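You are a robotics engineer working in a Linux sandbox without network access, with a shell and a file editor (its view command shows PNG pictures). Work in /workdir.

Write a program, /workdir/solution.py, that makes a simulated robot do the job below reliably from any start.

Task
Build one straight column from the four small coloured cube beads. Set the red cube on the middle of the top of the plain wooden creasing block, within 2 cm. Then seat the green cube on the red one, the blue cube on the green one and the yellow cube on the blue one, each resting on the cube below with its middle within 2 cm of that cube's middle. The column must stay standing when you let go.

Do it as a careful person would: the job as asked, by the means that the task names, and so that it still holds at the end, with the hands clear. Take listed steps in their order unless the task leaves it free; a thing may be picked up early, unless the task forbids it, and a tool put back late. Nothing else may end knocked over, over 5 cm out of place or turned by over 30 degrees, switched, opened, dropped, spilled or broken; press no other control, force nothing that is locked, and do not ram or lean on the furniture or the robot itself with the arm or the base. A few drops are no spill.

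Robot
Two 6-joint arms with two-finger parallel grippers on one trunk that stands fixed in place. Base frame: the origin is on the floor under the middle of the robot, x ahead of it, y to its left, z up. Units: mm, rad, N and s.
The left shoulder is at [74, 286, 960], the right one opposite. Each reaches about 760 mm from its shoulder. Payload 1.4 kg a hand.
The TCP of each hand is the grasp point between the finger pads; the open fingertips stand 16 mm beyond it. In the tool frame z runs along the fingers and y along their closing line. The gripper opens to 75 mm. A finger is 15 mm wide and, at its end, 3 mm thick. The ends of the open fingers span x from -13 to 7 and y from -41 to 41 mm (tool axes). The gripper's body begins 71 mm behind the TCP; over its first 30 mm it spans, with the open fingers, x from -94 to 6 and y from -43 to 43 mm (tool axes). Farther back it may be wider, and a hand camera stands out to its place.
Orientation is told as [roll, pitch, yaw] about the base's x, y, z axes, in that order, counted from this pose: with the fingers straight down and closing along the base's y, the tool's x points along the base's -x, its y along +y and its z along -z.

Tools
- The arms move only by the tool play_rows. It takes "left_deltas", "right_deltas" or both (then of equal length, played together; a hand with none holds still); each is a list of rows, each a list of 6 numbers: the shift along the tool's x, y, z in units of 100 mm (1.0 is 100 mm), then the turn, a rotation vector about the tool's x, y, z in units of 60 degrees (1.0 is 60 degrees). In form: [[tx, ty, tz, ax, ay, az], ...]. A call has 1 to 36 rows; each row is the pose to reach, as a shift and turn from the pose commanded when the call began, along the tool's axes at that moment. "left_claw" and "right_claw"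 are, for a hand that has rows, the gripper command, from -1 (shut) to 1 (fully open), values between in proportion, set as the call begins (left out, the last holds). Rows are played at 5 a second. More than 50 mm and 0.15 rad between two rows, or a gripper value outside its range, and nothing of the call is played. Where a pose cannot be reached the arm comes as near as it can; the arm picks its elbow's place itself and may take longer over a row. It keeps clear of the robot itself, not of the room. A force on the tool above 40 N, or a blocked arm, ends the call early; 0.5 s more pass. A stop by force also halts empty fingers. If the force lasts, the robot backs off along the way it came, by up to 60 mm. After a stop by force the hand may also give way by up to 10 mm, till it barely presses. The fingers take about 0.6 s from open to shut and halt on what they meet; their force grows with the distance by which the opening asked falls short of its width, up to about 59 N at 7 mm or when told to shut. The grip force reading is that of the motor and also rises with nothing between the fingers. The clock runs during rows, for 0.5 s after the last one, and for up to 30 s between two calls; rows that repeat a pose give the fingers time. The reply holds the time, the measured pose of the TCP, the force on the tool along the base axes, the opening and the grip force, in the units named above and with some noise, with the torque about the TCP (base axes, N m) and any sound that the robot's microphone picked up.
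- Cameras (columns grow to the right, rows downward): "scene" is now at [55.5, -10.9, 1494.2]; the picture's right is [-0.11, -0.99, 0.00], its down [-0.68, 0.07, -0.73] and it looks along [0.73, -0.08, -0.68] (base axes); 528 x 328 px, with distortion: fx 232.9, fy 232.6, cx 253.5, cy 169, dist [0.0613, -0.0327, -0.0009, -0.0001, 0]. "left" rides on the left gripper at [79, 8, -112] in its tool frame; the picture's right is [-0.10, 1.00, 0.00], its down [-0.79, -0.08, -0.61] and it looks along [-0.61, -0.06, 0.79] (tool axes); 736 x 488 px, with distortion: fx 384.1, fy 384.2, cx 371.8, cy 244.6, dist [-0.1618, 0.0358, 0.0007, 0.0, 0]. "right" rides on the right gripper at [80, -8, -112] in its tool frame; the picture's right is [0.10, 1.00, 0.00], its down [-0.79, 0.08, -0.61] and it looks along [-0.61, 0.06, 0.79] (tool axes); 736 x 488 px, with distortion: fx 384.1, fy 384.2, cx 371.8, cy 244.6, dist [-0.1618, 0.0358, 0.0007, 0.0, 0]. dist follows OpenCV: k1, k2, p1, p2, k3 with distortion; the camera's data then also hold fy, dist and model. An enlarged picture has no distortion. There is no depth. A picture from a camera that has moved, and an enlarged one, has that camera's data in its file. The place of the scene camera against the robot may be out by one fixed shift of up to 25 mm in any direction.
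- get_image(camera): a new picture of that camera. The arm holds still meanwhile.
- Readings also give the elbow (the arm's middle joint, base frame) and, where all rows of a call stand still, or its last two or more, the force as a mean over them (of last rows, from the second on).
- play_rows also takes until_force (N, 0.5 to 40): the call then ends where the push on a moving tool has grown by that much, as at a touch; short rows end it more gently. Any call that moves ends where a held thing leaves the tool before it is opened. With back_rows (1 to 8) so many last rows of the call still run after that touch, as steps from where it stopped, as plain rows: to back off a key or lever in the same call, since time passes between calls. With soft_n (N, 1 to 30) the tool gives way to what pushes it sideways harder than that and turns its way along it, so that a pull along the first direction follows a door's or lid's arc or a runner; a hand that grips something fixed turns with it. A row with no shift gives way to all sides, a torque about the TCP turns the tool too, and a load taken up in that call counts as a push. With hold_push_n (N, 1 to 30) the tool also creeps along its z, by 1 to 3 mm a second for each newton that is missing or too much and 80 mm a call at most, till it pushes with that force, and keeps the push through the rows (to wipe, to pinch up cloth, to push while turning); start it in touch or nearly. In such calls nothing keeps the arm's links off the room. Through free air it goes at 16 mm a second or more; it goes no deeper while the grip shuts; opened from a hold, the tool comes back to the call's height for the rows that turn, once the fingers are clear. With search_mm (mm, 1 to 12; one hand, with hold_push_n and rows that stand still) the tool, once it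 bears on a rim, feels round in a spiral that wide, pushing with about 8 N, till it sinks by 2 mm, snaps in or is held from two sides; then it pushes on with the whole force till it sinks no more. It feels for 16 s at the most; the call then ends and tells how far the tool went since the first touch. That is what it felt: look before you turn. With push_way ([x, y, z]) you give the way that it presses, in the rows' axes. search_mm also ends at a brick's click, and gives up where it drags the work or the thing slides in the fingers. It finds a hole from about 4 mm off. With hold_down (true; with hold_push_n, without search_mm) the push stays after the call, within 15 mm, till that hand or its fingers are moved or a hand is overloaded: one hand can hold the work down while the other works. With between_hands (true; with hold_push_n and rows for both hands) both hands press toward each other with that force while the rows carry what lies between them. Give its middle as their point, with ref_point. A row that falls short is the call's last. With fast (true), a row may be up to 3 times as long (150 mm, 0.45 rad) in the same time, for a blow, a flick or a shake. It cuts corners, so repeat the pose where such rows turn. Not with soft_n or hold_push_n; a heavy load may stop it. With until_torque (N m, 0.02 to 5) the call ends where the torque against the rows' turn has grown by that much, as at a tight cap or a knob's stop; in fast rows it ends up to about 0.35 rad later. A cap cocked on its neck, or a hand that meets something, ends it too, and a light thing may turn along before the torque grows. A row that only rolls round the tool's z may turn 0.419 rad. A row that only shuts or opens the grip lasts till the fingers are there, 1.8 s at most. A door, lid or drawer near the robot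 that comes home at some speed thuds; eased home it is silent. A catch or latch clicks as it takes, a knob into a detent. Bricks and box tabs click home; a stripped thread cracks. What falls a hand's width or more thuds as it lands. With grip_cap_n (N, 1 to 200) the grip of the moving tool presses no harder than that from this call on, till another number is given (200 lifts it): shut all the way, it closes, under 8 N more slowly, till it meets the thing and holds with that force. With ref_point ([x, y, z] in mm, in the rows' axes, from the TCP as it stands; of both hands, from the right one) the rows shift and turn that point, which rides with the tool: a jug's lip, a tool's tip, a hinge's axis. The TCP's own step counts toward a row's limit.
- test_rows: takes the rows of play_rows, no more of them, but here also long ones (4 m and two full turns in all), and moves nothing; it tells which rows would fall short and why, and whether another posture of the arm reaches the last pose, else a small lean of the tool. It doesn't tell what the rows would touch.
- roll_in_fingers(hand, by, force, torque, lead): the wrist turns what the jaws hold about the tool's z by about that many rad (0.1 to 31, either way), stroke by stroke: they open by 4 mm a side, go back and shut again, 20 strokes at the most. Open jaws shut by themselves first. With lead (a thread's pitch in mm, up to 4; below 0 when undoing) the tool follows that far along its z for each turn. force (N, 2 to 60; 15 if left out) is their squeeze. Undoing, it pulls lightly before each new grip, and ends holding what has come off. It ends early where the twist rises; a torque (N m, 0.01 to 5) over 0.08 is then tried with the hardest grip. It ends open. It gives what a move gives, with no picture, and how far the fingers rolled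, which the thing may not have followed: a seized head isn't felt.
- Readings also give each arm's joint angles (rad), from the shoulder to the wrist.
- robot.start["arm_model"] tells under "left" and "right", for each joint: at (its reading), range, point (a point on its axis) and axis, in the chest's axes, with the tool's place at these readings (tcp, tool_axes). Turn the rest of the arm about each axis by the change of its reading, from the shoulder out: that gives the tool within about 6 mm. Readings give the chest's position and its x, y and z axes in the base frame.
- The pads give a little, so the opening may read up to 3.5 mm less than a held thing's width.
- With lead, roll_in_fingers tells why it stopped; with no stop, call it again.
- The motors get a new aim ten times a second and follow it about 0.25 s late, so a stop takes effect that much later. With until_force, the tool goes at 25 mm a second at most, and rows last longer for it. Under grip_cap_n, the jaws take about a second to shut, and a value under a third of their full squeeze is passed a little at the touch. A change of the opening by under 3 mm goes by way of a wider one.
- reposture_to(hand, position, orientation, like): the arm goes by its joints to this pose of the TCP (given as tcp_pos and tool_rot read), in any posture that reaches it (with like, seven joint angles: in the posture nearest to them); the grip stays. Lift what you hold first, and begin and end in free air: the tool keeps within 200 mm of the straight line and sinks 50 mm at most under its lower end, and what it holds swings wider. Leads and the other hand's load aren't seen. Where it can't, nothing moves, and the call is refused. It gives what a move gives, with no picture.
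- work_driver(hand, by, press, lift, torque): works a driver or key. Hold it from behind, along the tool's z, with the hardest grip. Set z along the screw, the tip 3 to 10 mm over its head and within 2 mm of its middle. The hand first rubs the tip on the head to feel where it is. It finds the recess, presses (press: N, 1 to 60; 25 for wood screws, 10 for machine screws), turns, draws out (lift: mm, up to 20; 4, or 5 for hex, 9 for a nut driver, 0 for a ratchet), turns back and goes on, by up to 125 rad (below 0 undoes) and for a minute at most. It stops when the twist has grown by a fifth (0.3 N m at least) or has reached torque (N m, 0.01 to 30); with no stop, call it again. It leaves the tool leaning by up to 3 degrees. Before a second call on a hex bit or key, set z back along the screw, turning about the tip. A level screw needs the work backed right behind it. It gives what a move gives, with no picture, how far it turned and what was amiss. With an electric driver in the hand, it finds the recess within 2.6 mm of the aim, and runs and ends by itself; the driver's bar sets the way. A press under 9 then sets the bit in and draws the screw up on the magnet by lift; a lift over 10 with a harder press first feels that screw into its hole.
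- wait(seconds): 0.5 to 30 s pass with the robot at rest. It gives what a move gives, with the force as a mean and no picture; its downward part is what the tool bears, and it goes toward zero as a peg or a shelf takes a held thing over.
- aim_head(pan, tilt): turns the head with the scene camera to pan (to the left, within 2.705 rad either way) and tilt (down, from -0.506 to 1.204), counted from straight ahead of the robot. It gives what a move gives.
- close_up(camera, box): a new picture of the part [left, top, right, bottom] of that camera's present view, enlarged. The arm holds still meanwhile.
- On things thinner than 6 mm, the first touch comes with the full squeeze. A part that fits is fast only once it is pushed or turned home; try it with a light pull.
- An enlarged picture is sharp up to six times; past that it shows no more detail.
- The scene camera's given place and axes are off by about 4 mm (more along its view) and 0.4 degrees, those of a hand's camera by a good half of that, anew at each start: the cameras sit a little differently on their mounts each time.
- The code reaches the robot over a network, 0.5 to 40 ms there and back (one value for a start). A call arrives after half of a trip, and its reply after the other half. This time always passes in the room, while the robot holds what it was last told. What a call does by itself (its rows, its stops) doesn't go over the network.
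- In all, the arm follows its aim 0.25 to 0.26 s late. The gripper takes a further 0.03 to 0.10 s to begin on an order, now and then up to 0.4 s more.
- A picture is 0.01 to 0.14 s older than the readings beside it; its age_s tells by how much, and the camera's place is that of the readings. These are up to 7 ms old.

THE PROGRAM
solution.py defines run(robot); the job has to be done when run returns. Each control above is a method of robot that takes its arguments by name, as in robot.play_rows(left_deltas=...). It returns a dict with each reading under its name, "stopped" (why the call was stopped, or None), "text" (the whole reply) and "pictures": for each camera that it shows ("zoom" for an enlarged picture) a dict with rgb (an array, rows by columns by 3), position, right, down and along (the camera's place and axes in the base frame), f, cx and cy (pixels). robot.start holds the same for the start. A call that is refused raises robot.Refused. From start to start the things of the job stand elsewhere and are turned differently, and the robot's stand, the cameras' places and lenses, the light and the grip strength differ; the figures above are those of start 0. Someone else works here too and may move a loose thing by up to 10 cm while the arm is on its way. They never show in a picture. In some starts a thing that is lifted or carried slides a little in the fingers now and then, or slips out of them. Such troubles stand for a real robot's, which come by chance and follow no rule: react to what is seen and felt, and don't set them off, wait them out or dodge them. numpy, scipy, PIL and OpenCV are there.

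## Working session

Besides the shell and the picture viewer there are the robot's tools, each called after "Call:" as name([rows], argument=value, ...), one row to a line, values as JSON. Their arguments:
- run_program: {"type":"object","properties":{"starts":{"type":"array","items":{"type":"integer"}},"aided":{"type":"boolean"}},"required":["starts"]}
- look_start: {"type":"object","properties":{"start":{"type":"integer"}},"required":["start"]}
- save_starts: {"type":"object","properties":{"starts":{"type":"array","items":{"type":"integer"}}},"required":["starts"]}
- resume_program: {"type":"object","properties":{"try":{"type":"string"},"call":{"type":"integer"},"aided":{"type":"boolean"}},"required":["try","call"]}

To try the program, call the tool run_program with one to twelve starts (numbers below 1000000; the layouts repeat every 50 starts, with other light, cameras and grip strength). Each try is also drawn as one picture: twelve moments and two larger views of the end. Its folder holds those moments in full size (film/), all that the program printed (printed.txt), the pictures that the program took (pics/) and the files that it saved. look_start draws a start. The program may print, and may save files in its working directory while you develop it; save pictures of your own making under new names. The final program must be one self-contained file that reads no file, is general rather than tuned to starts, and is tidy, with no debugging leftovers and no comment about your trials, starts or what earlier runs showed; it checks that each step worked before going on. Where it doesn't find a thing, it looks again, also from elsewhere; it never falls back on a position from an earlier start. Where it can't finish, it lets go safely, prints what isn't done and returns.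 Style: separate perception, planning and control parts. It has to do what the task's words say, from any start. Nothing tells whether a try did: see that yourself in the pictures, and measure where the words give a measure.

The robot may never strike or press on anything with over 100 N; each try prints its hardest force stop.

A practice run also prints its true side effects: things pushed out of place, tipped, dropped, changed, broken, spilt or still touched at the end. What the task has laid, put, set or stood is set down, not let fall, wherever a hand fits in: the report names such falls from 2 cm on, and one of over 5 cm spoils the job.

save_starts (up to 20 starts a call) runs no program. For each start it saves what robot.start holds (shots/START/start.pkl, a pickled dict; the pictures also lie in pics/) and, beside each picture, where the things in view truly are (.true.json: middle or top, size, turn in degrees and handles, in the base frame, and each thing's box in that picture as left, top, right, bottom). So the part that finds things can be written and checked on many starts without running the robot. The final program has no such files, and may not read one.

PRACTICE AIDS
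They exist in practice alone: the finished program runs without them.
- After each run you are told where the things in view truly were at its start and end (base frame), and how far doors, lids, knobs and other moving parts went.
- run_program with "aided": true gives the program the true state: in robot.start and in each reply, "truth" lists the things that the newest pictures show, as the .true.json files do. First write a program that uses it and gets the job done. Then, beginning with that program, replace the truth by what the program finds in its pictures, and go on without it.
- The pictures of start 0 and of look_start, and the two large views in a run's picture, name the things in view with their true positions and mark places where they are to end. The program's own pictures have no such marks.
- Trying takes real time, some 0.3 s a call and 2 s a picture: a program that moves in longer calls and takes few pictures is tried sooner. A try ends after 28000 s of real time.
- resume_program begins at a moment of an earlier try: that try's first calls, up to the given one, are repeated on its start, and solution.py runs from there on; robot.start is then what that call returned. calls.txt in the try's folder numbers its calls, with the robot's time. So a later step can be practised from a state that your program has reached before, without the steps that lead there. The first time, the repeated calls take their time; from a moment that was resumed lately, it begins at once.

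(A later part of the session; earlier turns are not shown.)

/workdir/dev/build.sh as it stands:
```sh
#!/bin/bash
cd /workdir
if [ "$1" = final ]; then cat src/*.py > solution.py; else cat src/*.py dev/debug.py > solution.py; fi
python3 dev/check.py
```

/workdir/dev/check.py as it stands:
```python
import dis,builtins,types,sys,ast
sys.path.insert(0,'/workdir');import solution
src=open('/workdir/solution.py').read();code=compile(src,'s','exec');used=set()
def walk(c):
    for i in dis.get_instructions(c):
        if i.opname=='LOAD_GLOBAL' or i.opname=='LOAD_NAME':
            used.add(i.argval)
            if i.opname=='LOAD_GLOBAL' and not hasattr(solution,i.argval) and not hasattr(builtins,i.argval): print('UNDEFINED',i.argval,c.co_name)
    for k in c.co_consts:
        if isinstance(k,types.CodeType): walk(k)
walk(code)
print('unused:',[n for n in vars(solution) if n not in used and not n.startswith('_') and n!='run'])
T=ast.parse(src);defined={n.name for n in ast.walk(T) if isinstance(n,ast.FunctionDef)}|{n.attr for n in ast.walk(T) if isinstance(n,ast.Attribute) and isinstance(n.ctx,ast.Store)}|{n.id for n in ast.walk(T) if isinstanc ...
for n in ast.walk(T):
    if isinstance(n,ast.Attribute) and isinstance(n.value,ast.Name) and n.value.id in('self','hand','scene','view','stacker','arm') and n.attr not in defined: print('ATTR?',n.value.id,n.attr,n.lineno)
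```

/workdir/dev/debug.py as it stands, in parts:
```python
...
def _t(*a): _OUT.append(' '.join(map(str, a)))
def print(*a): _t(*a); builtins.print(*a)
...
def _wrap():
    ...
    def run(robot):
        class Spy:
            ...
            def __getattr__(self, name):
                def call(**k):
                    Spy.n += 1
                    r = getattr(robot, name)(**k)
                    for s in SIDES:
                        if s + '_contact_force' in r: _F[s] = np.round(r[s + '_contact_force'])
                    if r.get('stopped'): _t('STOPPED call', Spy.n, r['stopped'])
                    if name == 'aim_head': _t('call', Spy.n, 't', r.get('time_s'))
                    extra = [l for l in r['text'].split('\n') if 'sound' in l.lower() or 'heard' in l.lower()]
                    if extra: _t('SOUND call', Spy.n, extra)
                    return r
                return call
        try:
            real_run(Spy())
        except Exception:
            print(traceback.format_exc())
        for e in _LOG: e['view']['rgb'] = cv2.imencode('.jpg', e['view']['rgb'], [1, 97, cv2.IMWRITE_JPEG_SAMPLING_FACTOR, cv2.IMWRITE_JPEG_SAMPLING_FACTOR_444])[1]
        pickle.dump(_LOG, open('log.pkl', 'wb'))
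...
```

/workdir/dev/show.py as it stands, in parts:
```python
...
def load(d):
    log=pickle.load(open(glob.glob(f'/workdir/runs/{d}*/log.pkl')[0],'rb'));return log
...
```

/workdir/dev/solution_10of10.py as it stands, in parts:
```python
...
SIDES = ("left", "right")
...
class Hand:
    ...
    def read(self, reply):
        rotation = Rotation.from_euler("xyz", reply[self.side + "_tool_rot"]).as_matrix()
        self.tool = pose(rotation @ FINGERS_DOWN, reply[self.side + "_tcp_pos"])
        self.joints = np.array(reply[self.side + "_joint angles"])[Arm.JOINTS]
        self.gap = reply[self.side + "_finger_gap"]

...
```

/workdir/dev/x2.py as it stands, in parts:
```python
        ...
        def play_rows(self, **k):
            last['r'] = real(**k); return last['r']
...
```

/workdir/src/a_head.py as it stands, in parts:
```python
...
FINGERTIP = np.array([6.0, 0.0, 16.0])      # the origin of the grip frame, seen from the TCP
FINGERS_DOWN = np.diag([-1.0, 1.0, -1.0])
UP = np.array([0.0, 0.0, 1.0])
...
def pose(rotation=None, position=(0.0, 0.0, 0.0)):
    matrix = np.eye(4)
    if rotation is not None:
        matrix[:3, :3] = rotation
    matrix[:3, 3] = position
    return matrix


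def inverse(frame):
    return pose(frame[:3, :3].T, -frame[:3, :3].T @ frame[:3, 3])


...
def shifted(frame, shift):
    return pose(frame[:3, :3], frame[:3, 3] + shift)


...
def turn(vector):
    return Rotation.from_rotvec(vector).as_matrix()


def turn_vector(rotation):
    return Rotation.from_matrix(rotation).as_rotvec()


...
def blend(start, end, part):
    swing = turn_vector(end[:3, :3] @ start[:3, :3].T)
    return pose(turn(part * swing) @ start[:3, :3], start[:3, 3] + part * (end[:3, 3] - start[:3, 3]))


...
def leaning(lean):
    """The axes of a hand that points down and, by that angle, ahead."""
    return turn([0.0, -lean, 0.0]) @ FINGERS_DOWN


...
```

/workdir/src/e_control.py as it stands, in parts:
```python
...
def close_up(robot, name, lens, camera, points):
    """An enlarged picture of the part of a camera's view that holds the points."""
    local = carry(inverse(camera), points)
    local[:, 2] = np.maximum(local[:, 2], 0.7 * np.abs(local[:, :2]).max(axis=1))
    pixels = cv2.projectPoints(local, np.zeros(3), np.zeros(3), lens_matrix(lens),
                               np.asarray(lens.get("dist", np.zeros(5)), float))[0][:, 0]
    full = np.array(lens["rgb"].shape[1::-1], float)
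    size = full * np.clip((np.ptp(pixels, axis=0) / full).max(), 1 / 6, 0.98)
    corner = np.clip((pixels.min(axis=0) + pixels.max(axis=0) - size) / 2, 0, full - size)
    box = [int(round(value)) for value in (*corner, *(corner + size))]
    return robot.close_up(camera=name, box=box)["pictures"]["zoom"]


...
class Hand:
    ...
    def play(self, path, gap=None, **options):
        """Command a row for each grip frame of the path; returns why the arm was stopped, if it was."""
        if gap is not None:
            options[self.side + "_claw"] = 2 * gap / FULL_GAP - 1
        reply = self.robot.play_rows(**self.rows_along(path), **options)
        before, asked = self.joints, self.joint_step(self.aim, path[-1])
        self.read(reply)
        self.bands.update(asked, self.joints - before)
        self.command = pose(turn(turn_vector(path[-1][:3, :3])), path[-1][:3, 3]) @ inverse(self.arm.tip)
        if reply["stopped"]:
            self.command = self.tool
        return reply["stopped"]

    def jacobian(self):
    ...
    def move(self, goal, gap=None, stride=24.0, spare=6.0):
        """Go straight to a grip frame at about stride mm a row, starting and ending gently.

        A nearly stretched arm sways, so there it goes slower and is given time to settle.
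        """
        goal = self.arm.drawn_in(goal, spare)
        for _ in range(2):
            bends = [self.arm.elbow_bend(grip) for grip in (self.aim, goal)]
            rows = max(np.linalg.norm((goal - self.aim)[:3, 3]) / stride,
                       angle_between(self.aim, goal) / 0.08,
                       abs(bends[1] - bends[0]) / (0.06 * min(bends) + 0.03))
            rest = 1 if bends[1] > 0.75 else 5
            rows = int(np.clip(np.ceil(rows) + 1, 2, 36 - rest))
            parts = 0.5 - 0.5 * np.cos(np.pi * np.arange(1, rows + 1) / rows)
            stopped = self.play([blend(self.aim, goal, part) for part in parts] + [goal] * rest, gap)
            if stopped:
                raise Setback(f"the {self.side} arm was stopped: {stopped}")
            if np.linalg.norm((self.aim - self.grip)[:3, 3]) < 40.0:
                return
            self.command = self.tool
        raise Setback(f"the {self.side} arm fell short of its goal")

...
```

```bash
cd /workdir && cp dev/solution_10of10.py solution.py && cut -c1-420 runs/038_start47/printed.txt; grep -n "right n" runs/037_start47/trace.txt | sed -n 40,48p | cut -c1-200 >/dev/null; python3 - <<'E'
import pickle,glob
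s=pickle.load(open(glob.glob('/workdir/shots/*/start.pkl')[0],'rb'))
print(s['arm_model']['right']['range'])
E
```

```text
['stopped', 'text', 'time_s', 'left_tcp_pos', 'left_tool_rot', 'left_contact_force', 'left_ft_torque', 'left_finger_gap', 'left_grip_force', 'left_joint angles', 'left_elbow', 'right_tcp_pos', 'right_tool_rot', 'right_contact_force', 'right_ft_torque', 'right_finger_gap', 'right_grip_force', 'right_joint angles', 'right_elbow', "right joints allow a turn about the tool's z of", 'chest position', 'chest axes', 'head p
every row is in reach
move lag [ 0.958 -0.329 -1.831] rot [ 0.    -0.01   0.002] joints [0.63, -0.105, 0.0, 2.726, -0.288, 1.651, 0.07] None
    time_s: 191.0 | left_tcp_pos: [334.3, 402.4, 1002.5] | left_tool_rot: [0.005, -0.445, -0.752] | left_contact_force: [-0.8, -2.3, -1.1] | left_ft_torque: [0.04, 0.01, 0.04] | left_finger_gap: 30.2 | left_grip_force: 0.0 | left_joint angles: [-0.457, -0.017, 0.0, 1.747, 1.241, 1.159, -1.175] | left_elbow: [75.3, 308.9, 1226.0] | right_tcp_pos: [316.0, -126.0, 842.1] | right_tool_rot: [-0.007, -0.812, 0.531] | right
['stopped', 'text', 'time_s', 'left_tcp_pos', 'left_tool_rot', 'left_contact_force', 'left_ft_torque', 'left_finger_gap', 'left_grip_force', 'left_joint angles', 'left_elbow', 'right_tcp_pos', 'right_tool_rot', 'right_contact_force', 'right_ft_torque', 'right_finger_gap', 'right_grip_force', 'right_joint angles', 'right_elbow', "right joints allow a turn about the tool's z of", 'chest position', 'chest axes', 'head p
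still lag [ 0.958 -0.329 -1.831] rot [ 0.    -0.01   0.002] joints [0.63, -0.105, 0.0, 2.726, -0.29, 1.651, 0.07] None
    time_s: 191.9 | left_tcp_pos: [334.4, 402.5, 1002.6] | left_tool_rot: [0.005, -0.445, -0.752] | left_contact_force: [-1.4, -1.5, -0.9] | left_mean force: [-1.14, -1.06, -0.78] | left_ft_torque: [0.05, -0.01, 0.03] | left_finger_gap: 30.2 | left_grip_force: 0.1 | left_joint angles: [-0.459, -0.017, 0.0, 1.747, 1.241, 1.159, -1.175] | left_elbow: [75.3, 308.9, 1226.0] | right_tcp_pos: [316.0, -126.0, 842.1] | right
on lag [-1.942 -0.329 -0.531] rot [ 0.002 -0.014 -0.007] joints [0.611, 0.052, 0.0, 2.573, -0.298, 1.642, 0.061] None
    time_s: 193.3 | left_tcp_pos: [334.4, 402.5, 1002.6] | left_tool_rot: [0.005, -0.445, -0.752] | left_contact_force: [-1.1, -1.3, -0.8] | left_ft_torque: [0.03, 0.03, 0.03] | left_finger_gap: 30.2 | left_grip_force: 0.0 | left_joint angles: [-0.459, -0.017, 0.0, 1.747, 1.241, 1.159, -1.175] | left_elbow: [75.3, 308.9, 1226.0] | right_tcp_pos: [353.1, -106.0, 843.4] | right_tool_rot: [-0.007, -0.816, 0.522] | right
right hand would fall short: row 5, 6, 7 (row 5: the arm would meet the robot's body; short by 12.0 mm and 0.0 rad; no clear posture reaches the last pose from here; it does with the tool turned by [-0.209, 0.105, -0.14] rad about the base axes)
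back lag [19.558 10.371 -0.431] rot [ 0.003 -0.015 -0.002] joints [0.627, -0.178, 0.0, 2.782, -0.276, 1.651, 0.068] None
    time_s: 194.8 | left_tcp_pos: [334.4, 402.4, 1002.6] | left_tool_rot: [0.005, -0.445, -0.752] | left_contact_force: [-1.0, -1.0, -0.9] | left_ft_torque: [0.02, 0.0, 0.05] | left_finger_gap: 30.2 | left_grip_force: 0.0 | left_joint angles: [-0.457, -0.017, 0.0, 1.747, 1.241, 1.159, -1.175] | left_elbow: [75.3, 308.9, 1226.0] | right_tcp_pos: [304.6, -135.3, 843.5] | right_tool_rot: [-0.007, -0.817, 0.527] | right_
on lag [17.158  9.071  1.169] rot [ 0.005 -0.019 -0.009] joints [0.6, 0.12, 0.0, 2.492, -0.29, 1.635, 0.054] None
    time_s: 196.8 | left_tcp_pos: [334.4, 402.5, 1002.6] | left_tool_rot: [0.005, -0.445, -0.752] | left_contact_force: [-0.8, -1.2, -1.3] | left_ft_torque: [0.06, 0.02, 0.07] | left_finger_gap: 30.2 | left_grip_force: 0.1 | left_joint angles: [-0.459, -0.017, 0.0, 1.747, 1.241, 1.159, -1.175] | left_elbow: [75.3, 308.9, 1226.0] | right_tcp_pos: [372.2, -96.6, 845.1] | right_tool_rot: [-0.007, -0.822, 0.52] | right_c
[[-2.58309, 3.01942], [-1.53589, 2.05949], [0.0, 0.0], [0.03491, 3.05433], [-1.53589, 1.53589], [0.03491, 3.10669], [-2.05949, 2.05949]]
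```

```bash
cd /workdir && cat src/a_head.py > solution.py && cat >> solution.py <<'E'

np.set_printoptions(linewidth=200, suppress=True, precision=3)
def tool(r): return pose(Rotation.from_euler("xyz", r["right_tool_rot"]).as_matrix() @ FINGERS_DOWN, r["right_tcp_pos"])
def rows(cmd, path):
    st=[inverse(cmd)@g for g in path]
    return [np.r_[s[:3,3]/100, turn_vector(s[:3,:3])*3/np.pi].tolist() for s in st]
def run(robot):
    cmd=shifted(tool(robot.start),[2.5,0,4.2]); keys=set(robot.start)
    def at(h,dx=0): return pose(turn(UP*np.radians(h))@leaning(np.radians(46)),[321.4+dx,-122,828.5])@inverse(pose(None,FINGERTIP))
    def go(name,goal,n=8):
        nonlocal cmd
        path=[blend(cmd,goal,p) for p in 0.5-0.5*np.cos(np.pi*np.arange(1,n+1)/n)]+[goal]
        t=robot.test_rows(right_deltas=rows(cmd,path))['text'][:150]
        r=robot.play_rows(right_deltas=rows(cmd,path)); cmd=goal; T=tool(r)
        print(name,'| test:',t); print('    lag',(T-cmd)[:3,3],'rot',turn_vector(T[:3,:3]@cmd[:3,:3].T),r['stopped'],{k:r[k] for k in set(r)-keys},[l for l in r['text'].split('\n') if l.split(':')[0] not in keys])
    go('h30',at(30),15)
    for h in (28,26,25,24,23,22): print(h, robot.test_rows(right_deltas=rows(cmd,[blend(cmd,at(h),p) for p in (.3,.6,1)]))['text'][:130])
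    for dx in range(-2,-26,-2): print(dx, robot.test_rows(right_deltas=rows(cmd,[blend(cmd,at(30,dx),p) for p in (.3,.6,1)]))['text'][:130])
    go('h23',at(23)); go('out',at(30,40)); go('h15',at(15)); go('out',at(30,40))
    go('far',at(30,-40)); go('out',at(30,40))
E
```

```text
(no output)
```

Call:
resume_program(try="037_start47", call=159, aided=true)

```text
start 47: the program ran to its end; ended at 205 s after 32 calls; force stops 0; side effects: bead blue is still touched; picture: runs/039_start47/film.png
truly, at the start (base frame, mm): bead middle [281.0, -44.0, 746.0], turned 91.0 degrees; creasing block middle [346.0, -118.0, 752.0], turned -78.0 degrees; bead middle [511.0, 21.0, 746.0], turned -8.0 degrees; bead middle [363.0, -185.0, 746.0], turned -102.0 degrees; bead middle [414.0, -37.0, 746.0], turned -17.0 degrees; rubber stamp middle [400.0, 120.0, 777.0], turned -82.0 degrees; ink pad middle [604.0, 90.0, 746.0], turned -90.0 degrees; sticker tin lid middle [695.0, -272.0, 868.0], turned -80.0 degrees; sticker tin middle [695.0, -272.0, 800.0], turned -80.0 degrees; glue stick cap middle [715.0, -190.0, 822.0], turned -80.0 degrees; top desk pedestal drawer middle [428.0, 0.0, 522.0], slid to 0.0 (shut 0.0, open 325.0); paste tub middle [670.0, -30.0, 755.0], turned -90.0 degrees; glue stick middle [715.0, -190.0, 785.0], turned -80.0 degrees; black pen middle [618.0, 254.0, 745.0], turned -158.0 degrees; ink pad lid middle [679.0, 90.0, 743.0], turned to 178.0 degrees (shut 0.0, open 178.0); paste tub lid middle [692.0, -115.0, 743.0], turned -90.0 degrees
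truly, at the end (base frame, mm): bead middle [350.0, -118.0, 770.0], turned 109.0 degrees; creasing block middle [346.0, -118.0, 752.0], turned -78.0 degrees; bead middle [350.0, -115.0, 782.0], turned -63.0 degrees; bead middle [385.0, -129.0, 827.0], turned -149.0 degrees; bead middle [414.0, -37.0, 746.0], turned -17.0 degrees; rubber stamp middle [400.0, 120.0, 777.0], turned -82.0 degrees; paste tub middle [670.0, -30.0, 755.0], turned -90.0 degrees; folded note middle [371.0, 580.0, 744.0]; paste tub lid middle [692.0, -115.0, 743.0], turned -90.0 degrees; ink pad middle [604.0, 90.0, 746.0], turned -90.0 degrees; glue stick cap middle [715.0, -190.0, 822.0], turned -80.0 degrees; glue stick middle [715.0, -190.0, 785.0], turned -80.0 degrees; colored pencil middle [629.0, 423.0, 827.0], turned -91.0 degrees; sticker tin lid middle [695.0, -272.0, 868.0], turned -80.0 degrees; colored pencil middle [629.0, 431.0, 826.0], turned -90.0 degrees; top desk pedestal drawer middle [428.0, 0.0, 522.0], slid to 0.0 (shut 0.0, open 325.0)
truly, parts that move: top desk pedestal drawer slides from 0 (shut) to 325 (open) mm: 0 at the start, 0 to 0 on the way, 0 at the end; ink pad lid turns from 0 (shut) to 178 (open) degrees: 178 at the start, 178 to 178 on the way, 178 at the end
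h30 | test: every row is in reach
    lag [ 0.858 -0.129 -1.731] rot [-0.003 -0.008  0.006] None {} []
28 every row is in reach
26 every row is in reach
25 every row is in reach
24 every row is in reach
23 every row is in reach
22 every row is in reach
-2 every row is in reach
-4 every row is in reach
-6 every row is in reach
-8 every row is in reach
-10 every row is in reach
-12 every row is in reach
-14 every row is in reach
-16 every row is in reach
-18 right hand would fall short: row 3 (row 3: the arm would meet the robot's body; short by 4.0 mm and 0.0 rad; no clear posture reac
-20 right hand would fall short: row 3 (row 3: the arm would meet the robot's body; short by 7.0 mm and 0.0 rad; no clear posture reac
-22 right hand would fall short: row 3 (row 3: the arm would meet the robot's body; short by 8.0 mm and 0.0 rad; no clear posture reac
-24 right hand would fall short: row 3 (row 3: the arm would meet the robot's body; short by 11.0 mm and 0.0 rad; no clear posture rea
h23 | test: every row is in reach
    lag [-0.742 -1.631 -2.131] rot [ 0.    -0.01   0.003] None {} []
out | test: every row is in reach
    lag [-0.942 -0.929 -0.231] rot [ 0.003 -0.012 -0.011] None {} []
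h15 | test: every row is in reach
    lag [ 5.291  0.6   -0.531] rot [ 0.008 -0.014  0.015] None {} []
out | test: every row is in reach
    lag [ 1.458 -1.029 -1.031] rot [ 0.001 -0.011  0.009] None {} []
far | test: right hand would fall short: row 6, 7, 8, 9 (row 6: the arm would meet the robot's body; short by 12.0 mm and 0.0 rad; no clear posture reaches the la
    lag [29.058 -0.429 -0.831] rot [ 0.005 -0.015  0.017] None {'right hand out of reach, approached as far as the arm can': "row 6 (row 6: the arm would meet the robot's body; short by 13.0 mm and 0.0 rad)"} ["right hand out of reach, approached as far as the arm can: row 6 (row 6: the arm would meet the robot's body; short by 13.0 mm and 0.0 rad)"]
out | test: every row is in reach
    lag [25.758 -0.729  1.569] rot [ 0.004 -0.02   0.008] None {} []
```

```bash
cd /workdir && cp dev/solution_10of10.py solution.py && cut -c1-330 runs/039_start47/printed.txt
```

```text
h30 | test: every row is in reach
    lag [ 0.858 -0.129 -1.731] rot [-0.003 -0.008  0.006] None {} []
28 every row is in reach
26 every row is in reach
25 every row is in reach
24 every row is in reach
23 every row is in reach
22 every row is in reach
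-2 every row is in reach
-4 every row is in reach
-6 every row is in reach
-8 every row is in reach
-10 every row is in reach
-12 every row is in reach
-14 every row is in reach
-16 every row is in reach
-18 right hand would fall short: row 3 (row 3: the arm would meet the robot's body; short by 4.0 mm and 0.0 rad; no clear posture reac
-20 right hand would fall short: row 3 (row 3: the arm would meet the robot's body; short by 7.0 mm and 0.0 rad; no clear posture reac
-22 right hand would fall short: row 3 (row 3: the arm would meet the robot's body; short by 8.0 mm and 0.0 rad; no clear posture reac
-24 right hand would fall short: row 3 (row 3: the arm would meet the robot's body; short by 11.0 mm and 0.0 rad; no clear posture rea
h23 | test: every row is in reach
    lag [-0.742 -1.631 -2.131] rot [ 0.    -0.01   0.003] None {} []
out | test: every row is in reach
    lag [-0.942 -0.929 -0.231] rot [ 0.003 -0.012 -0.011] None {} []
h15 | test: every row is in reach
    lag [ 5.291  0.6   -0.531] rot [ 0.008 -0.014  0.015] None {} []
out | test: every row is in reach
    lag [ 1.458 -1.029 -1.031] rot [ 0.001 -0.011  0.009] None {} []
far | test: right hand would fall short: row 6, 7, 8, 9 (row 6: the arm would meet the robot's body; short by 12.0 mm and 0.0 rad; no clear posture reaches the la
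    lag [29.058 -0.429 -0.831] rot [ 0.005 -0.015  0.017] None {'right hand out of reach, approached as far as the arm can': "row 6 (row 6: the arm would meet the robot's body; short by 13.0 mm and 0.0 rad)"} ["right hand out of reach, approached as far as the arm can: row 6 (row 6: the arm would meet the robot's body; short by 
out | test: every row is in reach
    lag [25.758 -0.729  1.569] rot [ 0.004 -0.02   0.008] None {} []
```

```bash
cd /workdir && python3 - <<'E'
p='dev/debug.py'; s=open(p).read()
s=s.replace("""                    if extra: _t('SOUND call', Spy.n, extra)
""","""                    if extra: _t('SOUND call', Spy.n, extra)
                    if name == 'play_rows':
                        odd = [l for l in r['text'].split('\\n') if not any(w in l.split(':')[0] for w in ('time_s', '_tcp_pos', '_tool_rot', '_force', 'mean force', '_torque', '_gap', '_joint', '_elbow', 'joints allow', 'chest', 'head pan'))]
                        if odd: _t('NOTE call', Spy.n, odd)
                        side = [s for s in SIDES if s + '_deltas' in k][0]
                        _t('      J', Spy.n, np.array(r[side + '_joint angles']).round(2).tolist(), 'lastrow', np.round(k[side + '_deltas'][-1], 3).tolist())
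""")
open(p,'w').write(s)
E
dev/build.sh
```

```text
unused: ['time']
```

Call:
run_program(starts=[47], aided=true)

```text
start 47: the program ran to its end; ended at 327 s after 303 calls; force stops 0; side effects: none; picture: runs/040_start47/film.png
truly, at the start (base frame, mm): bead middle [281.0, -44.0, 746.0], turned 91.0 degrees; creasing block middle [346.0, -118.0, 752.0], turned -78.0 degrees; bead middle [511.0, 21.0, 746.0], turned -8.0 degrees; bead middle [363.0, -185.0, 746.0], turned -102.0 degrees; bead middle [414.0, -37.0, 746.0], turned -17.0 degrees; rubber stamp middle [400.0, 120.0, 777.0], turned -82.0 degrees; ink pad middle [604.0, 90.0, 746.0], turned -90.0 degrees; sticker tin lid middle [695.0, -272.0, 868.0], turned -80.0 degrees; sticker tin middle [695.0, -272.0, 800.0], turned -80.0 degrees; glue stick cap middle [715.0, -190.0, 822.0], turned -80.0 degrees; top desk pedestal drawer middle [428.0, 0.0, 522.0], slid to 0.0 (shut 0.0, open 325.0); paste tub middle [670.0, -30.0, 755.0], turned -90.0 degrees; glue stick middle [715.0, -190.0, 785.0], turned -80.0 degrees; black pen middle [618.0, 254.0, 745.0], turned -158.0 degrees; ink pad lid middle [679.0, 90.0, 743.0], turned to 178.0 degrees (shut 0.0, open 178.0); paste tub lid middle [692.0, -115.0, 743.0], turned -90.0 degrees
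truly, at the end (base frame, mm): bead middle [350.0, -118.0, 770.0], turned 110.0 degrees; creasing block middle [346.0, -118.0, 752.0], turned -78.0 degrees; bead middle [350.0, -118.0, 782.0], turned -70.0 degrees; bead middle [355.0, -119.0, 794.0], turned -152.0 degrees; bead middle [353.0, -117.0, 806.0], turned -61.0 degrees; folded note middle [371.0, 580.0, 744.0]; colored pencil middle [629.0, 423.0, 827.0], turned -91.0 degrees; colored pencil middle [629.0, 431.0, 826.0], turned -90.0 degrees; pencil middle [629.0, 439.0, 827.0], turned -89.0 degrees; pencil pot middle [611.0, 431.0, 788.0], turned -90.0 degrees; rubber stamp middle [400.0, 120.0, 777.0], turned -82.0 degrees; tape spool middle [633.0, 339.0, 784.0], turned -20.0 degrees; tape roll middle [629.0, 340.0, 783.0], turned -20.0 degrees; eraser middle [613.0, 387.0, 749.0], turned -34.0 degrees; pen cap middle [596.0, 309.0, 745.0], turned -158.0 degrees; tape dispenser middle [632.0, 338.0, 768.0], turned -20.0 degrees
truly, parts that move: top desk pedestal drawer slides from 0 (shut) to 325 (open) mm: 0 at the start, 0 to 0 on the way, 0 at the end; ink pad lid turns from 0 (shut) to 178 (open) degrees: 178 at the start, 178 to 178 on the way, 178 at the end; middle desk pedestal drawer slides from 0 (shut) to 325 (open) mm: 0 at the start, 0 to 0 on the way, 0 at the end
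Setback: the green bead was held badly, so it was put back.
The column of four beads stands on the block.
```

```bash
cd /workdir && cp dev/solution_10of10.py solution.py && grep -n "NOTE" runs/040_start47/trace.txt | cut -c1-300 | head; awk '/plan blue/{p=1} /SURVEY/{if(p&&n++>=0)exit} p' runs/040_start47/trace.txt | grep -v "fit#" | awk '/^taken/{q=1} q' | cut -c1-150 | head -16
```

```text
324:NOTE call 209 ["right hand out of reach, approached as far as the arm can: row 12 (row 12: the arm would meet the robot's body; short by 3.0 mm and 0.035 rad)"]
taken 11.4
      J 208 [0.06, 0.19, 0.0, 2.36, 0.3, 0.76, -1.2] lastrow [-0.403, -0.015, -0.353, 0.0, 0.0, 0.0]
  right n5 at [ 361.4 -176.5  822.1] moved [-0.1  1.3 53. ] lag [-3.5  0.2 -5.4] ang 0.013 lean 49 gap 11.4 F [ 0.  0. -2.] hw [ 5 13  3  2] ld [  1 -
NOTE call 209 ["right hand out of reach, approached as far as the arm can: row 12 (row 12: the arm would meet the robot's body; short by 3.0 mm and 0.
      J 209 [0.64, -0.16, 0.0, 2.82, -0.37, 1.7, 0.11] lastrow [-0.339, 0.704, 0.356, 0.737, 0.004, 0.687]
  right n16 at [ 321.4 -131.8  827.6] moved [-40.   44.7   5.4] lag [ 7.8 -6.5  0. ] ang 0.142 lean 49 gap 11.4 F [3. 1. 0.] hw [ 5 11  6  5] ld [  5 
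      J 210 [0.64, -0.16, 0.0, 2.82, -0.37, 1.7, 0.11] lastrow [0.0, 0.0, -0.0, 0.0, -0.0, 0.0]
  right n3 at [ 321.3 -131.8  827.6] moved [-0.1  0.   0. ] lag [ 7.7 -6.5  0. ] ang 0.142 lean 49 gap 11.4 F [ 4.  1. -1.] hw [ 5 11  6  5] ld [  5 -
      J 215 [0.7, 0.0, 0.0, 2.65, -0.37, 1.84, 0.25] lastrow [-0.326, 0.125, 0.288, 0.091, -0.024, 0.087]
  right n10 at [ 353.6 -103.6  834.2] moved [32.8 28.5  7.2] lag [ 2.5 -2.4  0.4] ang 0.145 lean 51 gap 11.4 F [-2. -3.  1.] hw [ 5 11  3 10] ld [  5 
  > error [-1.2  6.  34.7] rot [-0.1  0.7  0.2]
      J 218 [0.67, 0.09, 0.0, 2.68, -0.5, 1.83, 0.24] lastrow [0.154, -0.093, 0.149, 0.004, -0.004, 0.002]
  right n6 at [ 360.9 -109.5  816.6] moved [  7.7  -5.8 -17.2] lag [6.4 0.2 4.3] ang 0.134 lean 51 gap 11.4 F [-0.  2.  2.] hw [ 2 11 11 10] ld [ -2  
  > error [ 3.6 -0.4 16.9] rot [ 0.   0.1 -0.9]
      J 221 [0.68, 0.14, 0.0, 2.72, -0.59, 1.82, 0.22] lastrow [0.096, -0.004, 0.037, -0.011, -0.002, -0.01]
  right n4 at [ 357.4 -110.2  805.4] moved [ -3.3  -0.6 -10.4] lag [6.  0.2 2.8] ang 0.138 lean 52 gap 11.4 F [-1.  2.  3.] hw [ 3 11 11 10] ld [ -3  
```

```bash
cd /workdir && python3 - <<'E'
p='src/e_control.py'; s=open(p).read()
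a='''        if reply["stopped"]:
            self.command = self.tool
        return reply["stopped"]
'''
b='''        if reply["stopped"] or "out of reach" in reply["text"]:
            self.command = self.tool    # the robot drops the part of a command that it did not carry out
        return reply["stopped"]
'''
assert s.count(a)==1; s=s.replace(a,b)
a='''            if np.linalg.norm((self.aim - self.grip)[:3, 3]) < 40.0:
'''
b='''            if np.linalg.norm((goal - self.grip)[:3, 3]) < 40.0:
'''
assert s.count(a)==1; s=s.replace(a,b)
open(p,'w').write(s)
p='dev/debug.py'; s=open(p).read()
i=s.index("                        side = [s for s in SIDES if s + '_deltas'"); j=s.index("                    return r\n                return call")
open(p,'w').write(s[:i]+s[j:])
E
dev/build.sh; cat dev/sum.py | head -40
```

```text
unused: ['time']
import sys,glob,re
for d in sorted(sum((glob.glob(f'/workdir/runs/{a}*') for a in sys.argv[1:]),[])):
    try: L=open(d+'/trace.txt').read().split('\n')
    except Exception: continue
    print('==',d.split('/')[-1]);steps=0;low=[];plan='';last='';out=[];fm=0
    for l in L:
        if l.startswith('  > error'): steps+=1;last=l[10:l.index(']')+1];continue
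        m=re.match(r'    fit#(\d+) (\w+) k\S+ sup (\S+)',l)
        if m:
            if float(m[3])<.7: low.append(f'#{m[1]}{m[2][0]}{m[3][1:]}')
            continue
        if l.startswith('  left') or l.startswith('  right'):
            if 'SHORT' in l: out.append('SHORT')
            continue
        if l.startswith('plan') and 'array' in l:
            w=l.split();out.append(f"{w[1]} {'F/' if w[2][0]=='f' else ''}{w[3][0]} c{w[5]} r{w[7]} l{w[9]} sw{w[11]} sk{w[13]} off{[round(float(x)) for x in re.findall(r'-?[0-9]+[.]?[0-9]*',l[l.index('array'):])]}")
        elif l.startswith('seated'): out.append(f'seat {steps} {" ".join(last.split())}->{" ".join(l.split()[2:])}');steps=0
        elif l.startswith('VETO'): out.append(l)
        elif l=='take': out.append(f'pick {steps} {" ".join(last.split())}');steps=0
        elif l.startswith('taken'): out[-1]+=' g'+l.split()[1]
        elif l.startswith('calibrate') and 'False' in l: out.append('UNCAL')
        elif l.startswith(('Setback','STOPPED','SOUND','Not','Trace')): out.append((f'({steps} steps) ' if steps else '')+'!'+l[:110]);steps=0
        elif l.startswith('SURVEY'):
            if out: print('  ',' | '.join(out),' '.join(low[:8]))
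            out=[];low=[]
    if out: print('  ',' | '.join(out),' '.join(low[:8]))
```

Call:
run_program(starts=[47,97,147,114,133,172,96,98])

```text
start 47: the program ran to its end; ended at 301 s after 297 calls; force stops 0; side effects: none; picture: runs/041_start47/film.png
truly, at the start (base frame, mm): bead middle [281.0, -44.0, 746.0], turned 91.0 degrees; creasing block middle [346.0, -118.0, 752.0], turned -78.0 degrees; bead middle [511.0, 21.0, 746.0], turned -8.0 degrees; bead middle [363.0, -185.0, 746.0], turned -102.0 degrees; bead middle [414.0, -37.0, 746.0], turned -17.0 degrees; rubber stamp middle [400.0, 120.0, 777.0], turned -82.0 degrees; ink pad middle [604.0, 90.0, 746.0], turned -90.0 degrees; sticker tin lid middle [695.0, -272.0, 868.0], turned -80.0 degrees; sticker tin middle [695.0, -272.0, 800.0], turned -80.0 degrees; glue stick cap middle [715.0, -190.0, 822.0], turned -80.0 degrees; top desk pedestal drawer middle [428.0, 0.0, 522.0], slid to 0.0 (shut 0.0, open 325.0); paste tub middle [670.0, -30.0, 755.0], turned -90.0 degrees; glue stick middle [715.0, -190.0, 785.0], turned -80.0 degrees; black pen middle [618.0, 254.0, 745.0], turned -158.0 degrees; ink pad lid middle [679.0, 90.0, 743.0], turned to 178.0 degrees (shut 0.0, open 178.0); paste tub lid middle [692.0, -115.0, 743.0], turned -90.0 degrees
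truly, at the end (base frame, mm): bead middle [406.0, -107.0, 770.0], turned 19.0 degrees; creasing block middle [401.0, -107.0, 752.0], turned -78.0 degrees; bead middle [406.0, -107.0, 782.0], turned -64.0 degrees; bead middle [405.0, -105.0, 794.0], turned -63.0 degrees; bead middle [404.0, -106.0, 806.0], turned 27.0 degrees; folded note middle [371.0, 580.0, 744.0]; colored pencil middle [629.0, 423.0, 827.0], turned -91.0 degrees; colored pencil middle [629.0, 431.0, 826.0], turned -90.0 degrees; pencil middle [629.0, 439.0, 827.0], turned -89.0 degrees; pencil pot middle [611.0, 431.0, 788.0], turned -90.0 degrees; rubber stamp middle [400.0, 120.0, 777.0], turned -82.0 degrees; tape spool middle [633.0, 339.0, 784.0], turned -20.0 degrees; tape roll middle [629.0, 340.0, 783.0], turned -20.0 degrees; eraser middle [613.0, 387.0, 749.0], turned -34.0 degrees; pen cap middle [596.0, 309.0, 745.0], turned -158.0 degrees; tape dispenser middle [632.0, 338.0, 768.0], turned -20.0 degrees
truly, parts that move: top desk pedestal drawer slides from 0 (shut) to 325 (open) mm: 0 at the start, 0 to 0 on the way, 0 at the end; ink pad lid turns from 0 (shut) to 178 (open) degrees: 178 at the start, 178 to 178 on the way, 178 at the end
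The column of four beads stands on the block.

start 97: the program ran to its end; ended at 280 s after 279 calls; force stops 0; side effects: none; picture: runs/041_start97/film.png
truly, at the start (base frame, mm): bead middle [281.0, -44.0, 746.0], turned 91.0 degrees; creasing block middle [346.0, -118.0, 752.0], turned -78.0 degrees; bead middle [511.0, 21.0, 746.0], turned -8.0 degrees; bead middle [363.0, -185.0, 746.0], turned -102.0 degrees; bead middle [414.0, -37.0, 746.0], turned -17.0 degrees; rubber stamp middle [400.0, 120.0, 777.0], turned -82.0 degrees; sticker tin lid middle [695.0, -272.0, 868.0], turned -80.0 degrees; glue stick cap middle [715.0, -190.0, 822.0], turned -80.0 degrees; sticker tin middle [695.0, -272.0, 800.0], turned -80.0 degrees; glue stick middle [715.0, -190.0, 785.0], turned -80.0 degrees; paste tub lid middle [692.0, -115.0, 743.0], turned -90.0 degrees; paste tub middle [670.0, -30.0, 755.0], turned -90.0 degrees; ink pad middle [604.0, 90.0, 746.0], turned -90.0 degrees; top desk pedestal drawer middle [428.0, 0.0, 522.0], slid to 0.0 (shut 0.0, open 325.0)
truly, at the end (base frame, mm): bead middle [351.0, -118.0, 770.0], turned 109.0 degrees; creasing block middle [346.0, -118.0, 752.0], turned -78.0 degrees; bead middle [350.0, -118.0, 782.0], turned -63.0 degrees; bead middle [351.0, -119.0, 794.0], turned -152.0 degrees; bead middle [350.0, -119.0, 806.0], turned -61.0 degrees; folded note middle [371.0, 580.0, 744.0]; colored pencil middle [629.0, 423.0, 827.0], turned -91.0 degrees; colored pencil middle [629.0, 431.0, 826.0], turned -90.0 degrees; pencil middle [629.0, 439.0, 827.0], turned -89.0 degrees; pencil pot middle [611.0, 431.0, 788.0], turned -90.0 degrees; rubber stamp middle [400.0, 120.0, 777.0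], turned -82.0 degrees; tape spool middle [633.0, 339.0, 784.0], turned -20.0 degrees; tape roll middle [629.0, 340.0, 783.0], turned -20.0 degrees; eraser middle [613.0, 387.0, 749.0], turned -34.0 degrees; pen cap middle [596.0, 309.0, 745.0], turned -158.0 degrees; tape dispenser middle [632.0, 338.0, 768.0], turned -20.0 degrees
truly, parts that move: top desk pedestal drawer slides from 0 (shut) to 325 (open) mm: 0 at the start, 0 to 0 on the way, 0 at the end; ink pad lid turns from 0 (shut) to 178 (open) degrees: 178 at the start, 178 to 178 on the way, 178 at the end; middle desk pedestal drawer slides from 0 (shut) to 325 (open) mm: 0 at the start, 0 to 0 on the way, 0 at the end
The column of four beads stands on the block.

start 147: the program ran to its end; ended at 279 s after 274 calls; force stops 0; side effects: none; picture: runs/041_start147/film.png
truly, at the start (base frame, mm): bead middle [281.0, -44.0, 746.0], turned 91.0 degrees; creasing block middle [346.0, -118.0, 752.0], turned -78.0 degrees; bead middle [511.0, 21.0, 746.0], turned -8.0 degrees; bead middle [363.0, -185.0, 746.0], turned -102.0 degrees; bead middle [414.0, -37.0, 746.0], turned -17.0 degrees; rubber stamp middle [400.0, 120.0, 777.0], turned -82.0 degrees; sticker tin lid middle [695.0, -272.0, 868.0], turned -80.0 degrees; sticker tin middle [695.0, -272.0, 800.0], turned -80.0 degrees; glue stick cap middle [715.0, -190.0, 822.0], turned -80.0 degrees; ink pad middle [604.0, 90.0, 746.0], turned -90.0 degrees; glue stick middle [715.0, -190.0, 785.0], turned -80.0 degrees; paste tub lid middle [692.0, -115.0, 743.0], turned -90.0 degrees; paste tub middle [670.0, -30.0, 755.0], turned -90.0 degrees
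truly, at the end (base frame, mm): bead middle [350.0, -118.0, 770.0], turned 109.0 degrees; creasing block middle [346.0, -118.0, 752.0], turned -78.0 degrees; bead middle [351.0, -117.0, 782.0], turned -63.0 degrees; bead middle [352.0, -118.0, 794.0], turned -153.0 degrees; bead middle [351.0, -118.0, 806.0], turned -62.0 degrees; folded note middle [371.0, 580.0, 744.0]; colored pencil middle [629.0, 423.0, 827.0], turned -91.0 degrees; colored pencil middle [629.0, 431.0, 826.0], turned -90.0 degrees; pencil middle [629.0, 439.0, 827.0], turned -89.0 degrees; pencil pot middle [611.0, 431.0, 788.0], turned -90.0 degrees; rubber stamp middle [400.0, 120.0, 777.0], turned -82.0 degrees; tape spool middle [633.0, 339.0, 784.0], turned -20.0 degrees; tape roll middle [629.0, 340.0, 783.0], turned -20.0 degrees; eraser middle [613.0, 387.0, 749.0], turned -34.0 degrees; pen cap middle [596.0, 309.0, 745.0], turned -158.0 degrees; tape dispenser middle [632.0, 338.0, 768.0], turned -20.0 degrees
truly, parts that move: top desk pedestal drawer slides from 0 (shut) to 325 (open) mm: 0 at the start, 0 to 0 on the way, 0 at the end; ink pad lid turns from 0 (shut) to 178 (open) degrees: 178 at the start, 178 to 178 on the way, 178 at the end; middle desk pedestal drawer slides from 0 (shut) to 325 (open) mm: 0 at the start, 0 to 0 on the way, 0 at the end
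The column of four beads stands on the block.

start 114: the program ran to its end; ended at 263 s after 256 calls; force stops 0; side effects: none; picture: runs/041_start114/film.png
truly, at the start (base frame, mm): bead middle [480.0, 114.0, 746.0], turned -78.0 degrees; creasing block middle [537.0, -221.0, 752.0], turned -169.0 degrees; bead middle [691.0, -61.0, 746.0], turned -25.0 degrees; bead middle [416.0, -203.0, 746.0], turned 60.0 degrees; bead middle [535.0, -43.0, 746.0], turned -118.0 degrees; folded note middle [471.0, 530.0, 744.0]; rubber stamp middle [570.0, 18.0, 777.0], turned -82.0 degrees
truly, at the end (base frame, mm): bead middle [538.0, -225.0, 770.0], turned -80.0 degrees; creasing block middle [537.0, -221.0, 752.0], turned -169.0 degrees; bead middle [538.0, -225.0, 782.0], turned -80.0 degrees; bead middle [537.0, -225.0, 794.0], turned 9.0 degrees; bead middle [538.0, -225.0, 806.0], turned -168.0 degrees; folded note middle [471.0, 530.0, 744.0]; pencil middle [729.0, 389.0, 827.0], turned -89.0 degrees; colored pencil middle [729.0, 373.0, 827.0], turned -91.0 degrees; colored pencil middle [729.0, 381.0, 826.0], turned -90.0 degrees; pencil pot middle [711.0, 381.0, 788.0], turned -90.0 degrees
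truly, parts that move: ink pad lid turns from 0 (shut) to 178 (open) degrees: 178 at the start, 178 to 178 on the way, 178 at the end; top desk pedestal drawer slides from 0 (shut) to 325 (open) mm: 0 at the start, 0 to 0 on the way, 0 at the end
The column of four beads stands on the block.

start 133: the program ran to its end; ended at 293 s after 313 calls; force stops 0; side effects: none; picture: runs/041_start133/film.png
truly, at the start (base frame, mm): bead middle [406.0, -194.0, 746.0], turned 19.0 degrees; creasing block middle [395.0, -59.0, 752.0], turned 111.0 degrees; bead middle [595.0, -40.0, 746.0], turned -179.0 degrees; bead middle [378.0, -143.0, 746.0], turned -33.0 degrees; bead middle [561.0, -359.0, 746.0], turned 141.0 degrees; rubber stamp middle [470.0, -33.0, 777.0], turned -82.0 degrees; ink pad middle [604.0, 40.0, 746.0], turned -90.0 degrees; sticker tin lid middle [695.0, -322.0, 868.0], turned -80.0 degrees; black pen middle [618.0, 204.0, 745.0], turned -158.0 degrees; top desk pedestal drawer middle [428.0, -50.0, 522.0], slid to 0.0 (shut 0.0, open 325.0); paste tub middle [670.0, -80.0, 755.0], turned -90.0 degrees; pen cap middle [596.0, 259.0, 745.0], turned -158.0 degrees; ink pad lid middle [679.0, 40.0, 743.0], turned to 178.0 degrees (shut 0.0, open 178.0); sticker tin middle [695.0, -322.0, 800.0], turned -80.0 degrees
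truly, at the end (base frame, mm): bead middle [392.0, -60.0, 770.0], turned 21.0 degrees; creasing block middle [395.0, -59.0, 752.0], turned 111.0 degrees; bead middle [392.0, -61.0, 782.0], turned -159.0 degrees; bead middle [394.0, -60.0, 794.0], turned -68.0 degrees; bead middle [394.0, -61.0, 806.0], turned -158.0 degrees; folded note middle [371.0, 530.0, 744.0]; pencil middle [629.0, 390.0, 827.0], turned -89.0 degrees; colored pencil middle [629.0, 373.0, 827.0], turned -91.0 degrees; colored pencil middle [629.0, 381.0, 826.0], turned -90.0 degrees; pencil pot middle [611.0, 381.0, 788.0], turned -90.0 degrees; eraser middle [613.0, 337.0, 749.0], turned -34.0 degrees; tape spool middle [633.0, 289.0, 784.0], turned -20.0 degrees; tape roll middle [629.0, 290.0, 783.0], turned -20.0 degrees; sticker tin lid middle [695.0, -322.0, 868.0], turned -80.0 degrees; pen cap middle [596.0, 259.0, 745.0], turned -158.0 degrees; tape dispenser middle [632.0, 289.0, 768.0], turned -20.0 degrees
truly, parts that move: top desk pedestal drawer slides from 0 (shut) to 325 (open) mm: 0 at the start, 0 to 0 on the way, 0 at the end; ink pad lid turns from 0 (shut) to 178 (open) degrees: 178 at the start, 178 to 178 on the way, 178 at the end
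The column of four beads stands on the block.

start 172: the program ran to its end; ended at 332 s after 304 calls; force stops 0; side effects: none; picture: runs/041_start172/film.png
truly, at the start (base frame, mm): bead middle [484.0, 154.0, 746.0], turned -156.0 degrees; creasing block middle [516.0, -68.0, 752.0], turned 111.0 degrees; bead middle [691.0, -27.0, 746.0], turned 179.0 degrees; bead middle [461.0, -208.0, 746.0], turned 168.0 degrees; bead middle [707.0, -67.0, 746.0], turned 167.0 degrees; folded note middle [471.0, 580.0, 744.0]; pencil pot middle [711.0, 431.0, 788.0], turned -90.0 degrees; pencil middle [729.0, 439.0, 827.0], turned -89.0 degrees; colored pencil middle [729.0, 431.0, 826.0], turned -90.0 degrees; colored pencil middle [729.0, 423.0, 827.0], turned -91.0 degrees; rubber stamp middle [570.0, 88.0, 777.0], turned -82.0 degrees; eraser middle [713.0, 387.0, 749.0], turned -34.0 degrees; pen cap middle [696.0, 309.0, 745.0], turned -158.0 degrees; tape roll middle [729.0, 340.0, 783.0], turned -20.0 degrees; tape spool middle [733.0, 339.0, 784.0], turned -20.0 degrees
truly, at the end (base frame, mm): bead middle [508.0, -70.0, 770.0], turned -153.0 degrees; creasing block middle [511.0, -70.0, 752.0], turned 109.0 degrees; bead middle [508.0, -70.0, 782.0], turned -152.0 degrees; bead middle [509.0, -69.0, 794.0], turned -152.0 degrees; bead middle [509.0, -71.0, 806.0], turned -151.0 degrees; folded note middle [471.0, 580.0, 744.0]; colored pencil middle [729.0, 423.0, 827.0], turned -91.0 degrees; colored pencil middle [729.0, 431.0, 826.0], turned -90.0 degrees; pencil middle [729.0, 439.0, 827.0], turned -89.0 degrees; pencil pot middle [711.0, 431.0, 788.0], turned -90.0 degrees
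truly, parts that move: ink pad lid turns from 0 (shut) to 178 (open) degrees: 178 at the start, 178 to 178 on the way, 178 at the end; top desk pedestal drawer slides from 0 (shut) to 325 (open) mm: 0 at the start, 0 to 0 on the way, 0 at the end
The column of four beads stands on the block.

start 96: the program ran to its end; ended at 270 s after 278 calls; force stops 0; side effects: none; picture: runs/041_start96/film.png
truly, at the start (base frame, mm): bead middle [463.0, -95.0, 746.0], turned 87.0 degrees; creasing block middle [377.0, -156.0, 752.0], turned 0.0 degrees; bead middle [667.0, -102.0, 746.0], turned -67.0 degrees; bead middle [481.0, -172.0, 746.0], turned -1.0 degrees; bead middle [624.0, -252.0, 746.0], turned -61.0 degrees; rubber stamp middle [520.0, 14.0, 777.0], turned -82.0 degrees; sticker tin lid middle [745.0, -272.0, 868.0], turned -80.0 degrees; ink pad middle [654.0, 90.0, 746.0], turned -90.0 degrees; sticker tin middle [745.0, -272.0, 800.0], turned -80.0 degrees
truly, at the end (base frame, mm): bead middle [377.0, -153.0, 770.0], turned 97.0 degrees; creasing block middle [377.0, -156.0, 752.0], turned 0.0 degrees; bead middle [377.0, -152.0, 782.0], turned -76.0 degrees; bead middle [377.0, -153.0, 794.0], turned 14.0 degrees; bead middle [378.0, -152.0, 806.0], turned -76.0 degrees; folded note middle [421.0, 580.0, 744.0]; colored pencil middle [679.0, 423.0, 827.0], turned -91.0 degrees; colored pencil middle [679.0, 431.0, 826.0], turned -90.0 degrees; pencil middle [679.0, 439.0, 827.0], turned -89.0 degrees; pencil pot middle [661.0, 431.0, 788.0], turned -90.0 degrees; eraser middle [663.0, 387.0, 749.0], turned -34.0 degrees; pen cap middle [646.0, 309.0, 745.0], turned -158.0 degrees; tape spool middle [683.0, 339.0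, 784.0], turned -20.0 degrees; tape roll middle [679.0, 340.0, 783.0], turned -20.0 degrees; tape dispenser middle [682.0, 338.0, 768.0], turned -20.0 degrees; sticker tin lid middle [745.0, -272.0, 868.0], turned -80.0 degrees
truly, parts that move: ink pad lid turns from 0 (shut) to 178 (open) degrees: 178 at the start, 178 to 178 on the way, 178 at the end; top desk pedestal drawer slides from 0 (shut) to 325 (open) mm: 0 at the start, 0 to 0 on the way, 0 at the end
The column of four beads stands on the block.

start 98: the program ran to its end; ended at 281 s after 273 calls; force stops 0; side effects: none; picture: runs/041_start98/film.png
truly, at the start (base frame, mm): bead middle [453.0, 55.0, 746.0], turned -99.0 degrees; creasing block middle [469.0, 174.0, 752.0], turned -2.0 degrees; bead middle [706.0, 42.0, 746.0], turned -100.0 degrees; bead middle [469.0, -127.0, 746.0], turned -114.0 degrees; bead middle [575.0, -67.0, 746.0], turned 19.0 degrees; rubber stamp middle [570.0, 212.0, 777.0], turned -82.0 degrees
truly, at the end (base frame, mm): bead middle [469.0, 177.0, 770.0], turned -92.0 degrees; creasing block middle [469.0, 174.0, 752.0], turned -2.0 degrees; bead middle [470.0, 177.0, 782.0], turned -90.0 degrees; bead middle [470.0, 177.0, 794.0], turned -97.0 degrees; bead middle [470.0, 176.0, 806.0], turned 74.0 degrees; folded note middle [471.0, 630.0, 744.0]; rubber stamp middle [570.0, 212.0, 777.0], turned -82.0 degrees; colored pencil middle [729.0, 473.0, 827.0], turned -91.0 degrees; colored pencil middle [729.0, 481.0, 826.0], turned -90.0 degrees; pencil middle [729.0, 489.0, 827.0], turned -89.0 degrees; pencil pot middle [711.0, 481.0, 788.0], turned -90.0 degrees; pen cap middle [696.0, 359.0, 745.0], turned -158.0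 degrees; tape spool middle [733.0, 389.0, 784.0], turned -20.0 degrees; tape roll middle [729.0, 390.0, 783.0], turned -20.0 degrees
truly, parts that move: ink pad lid turns from 0 (shut) to 178 (open) degrees: 178 at the start, 178 to 178 on the way, 178 at the end; top desk pedestal drawer slides from 0 (shut) to 325 (open) mm: 0 at the start, 0 to 0 on the way, 0 at the end; middle desk pedestal drawer slides from 0 (shut) to 325 (open) mm: 0 at the start, 0 to 0 on the way, 0 at the end
The column of four beads stands on the block.
```

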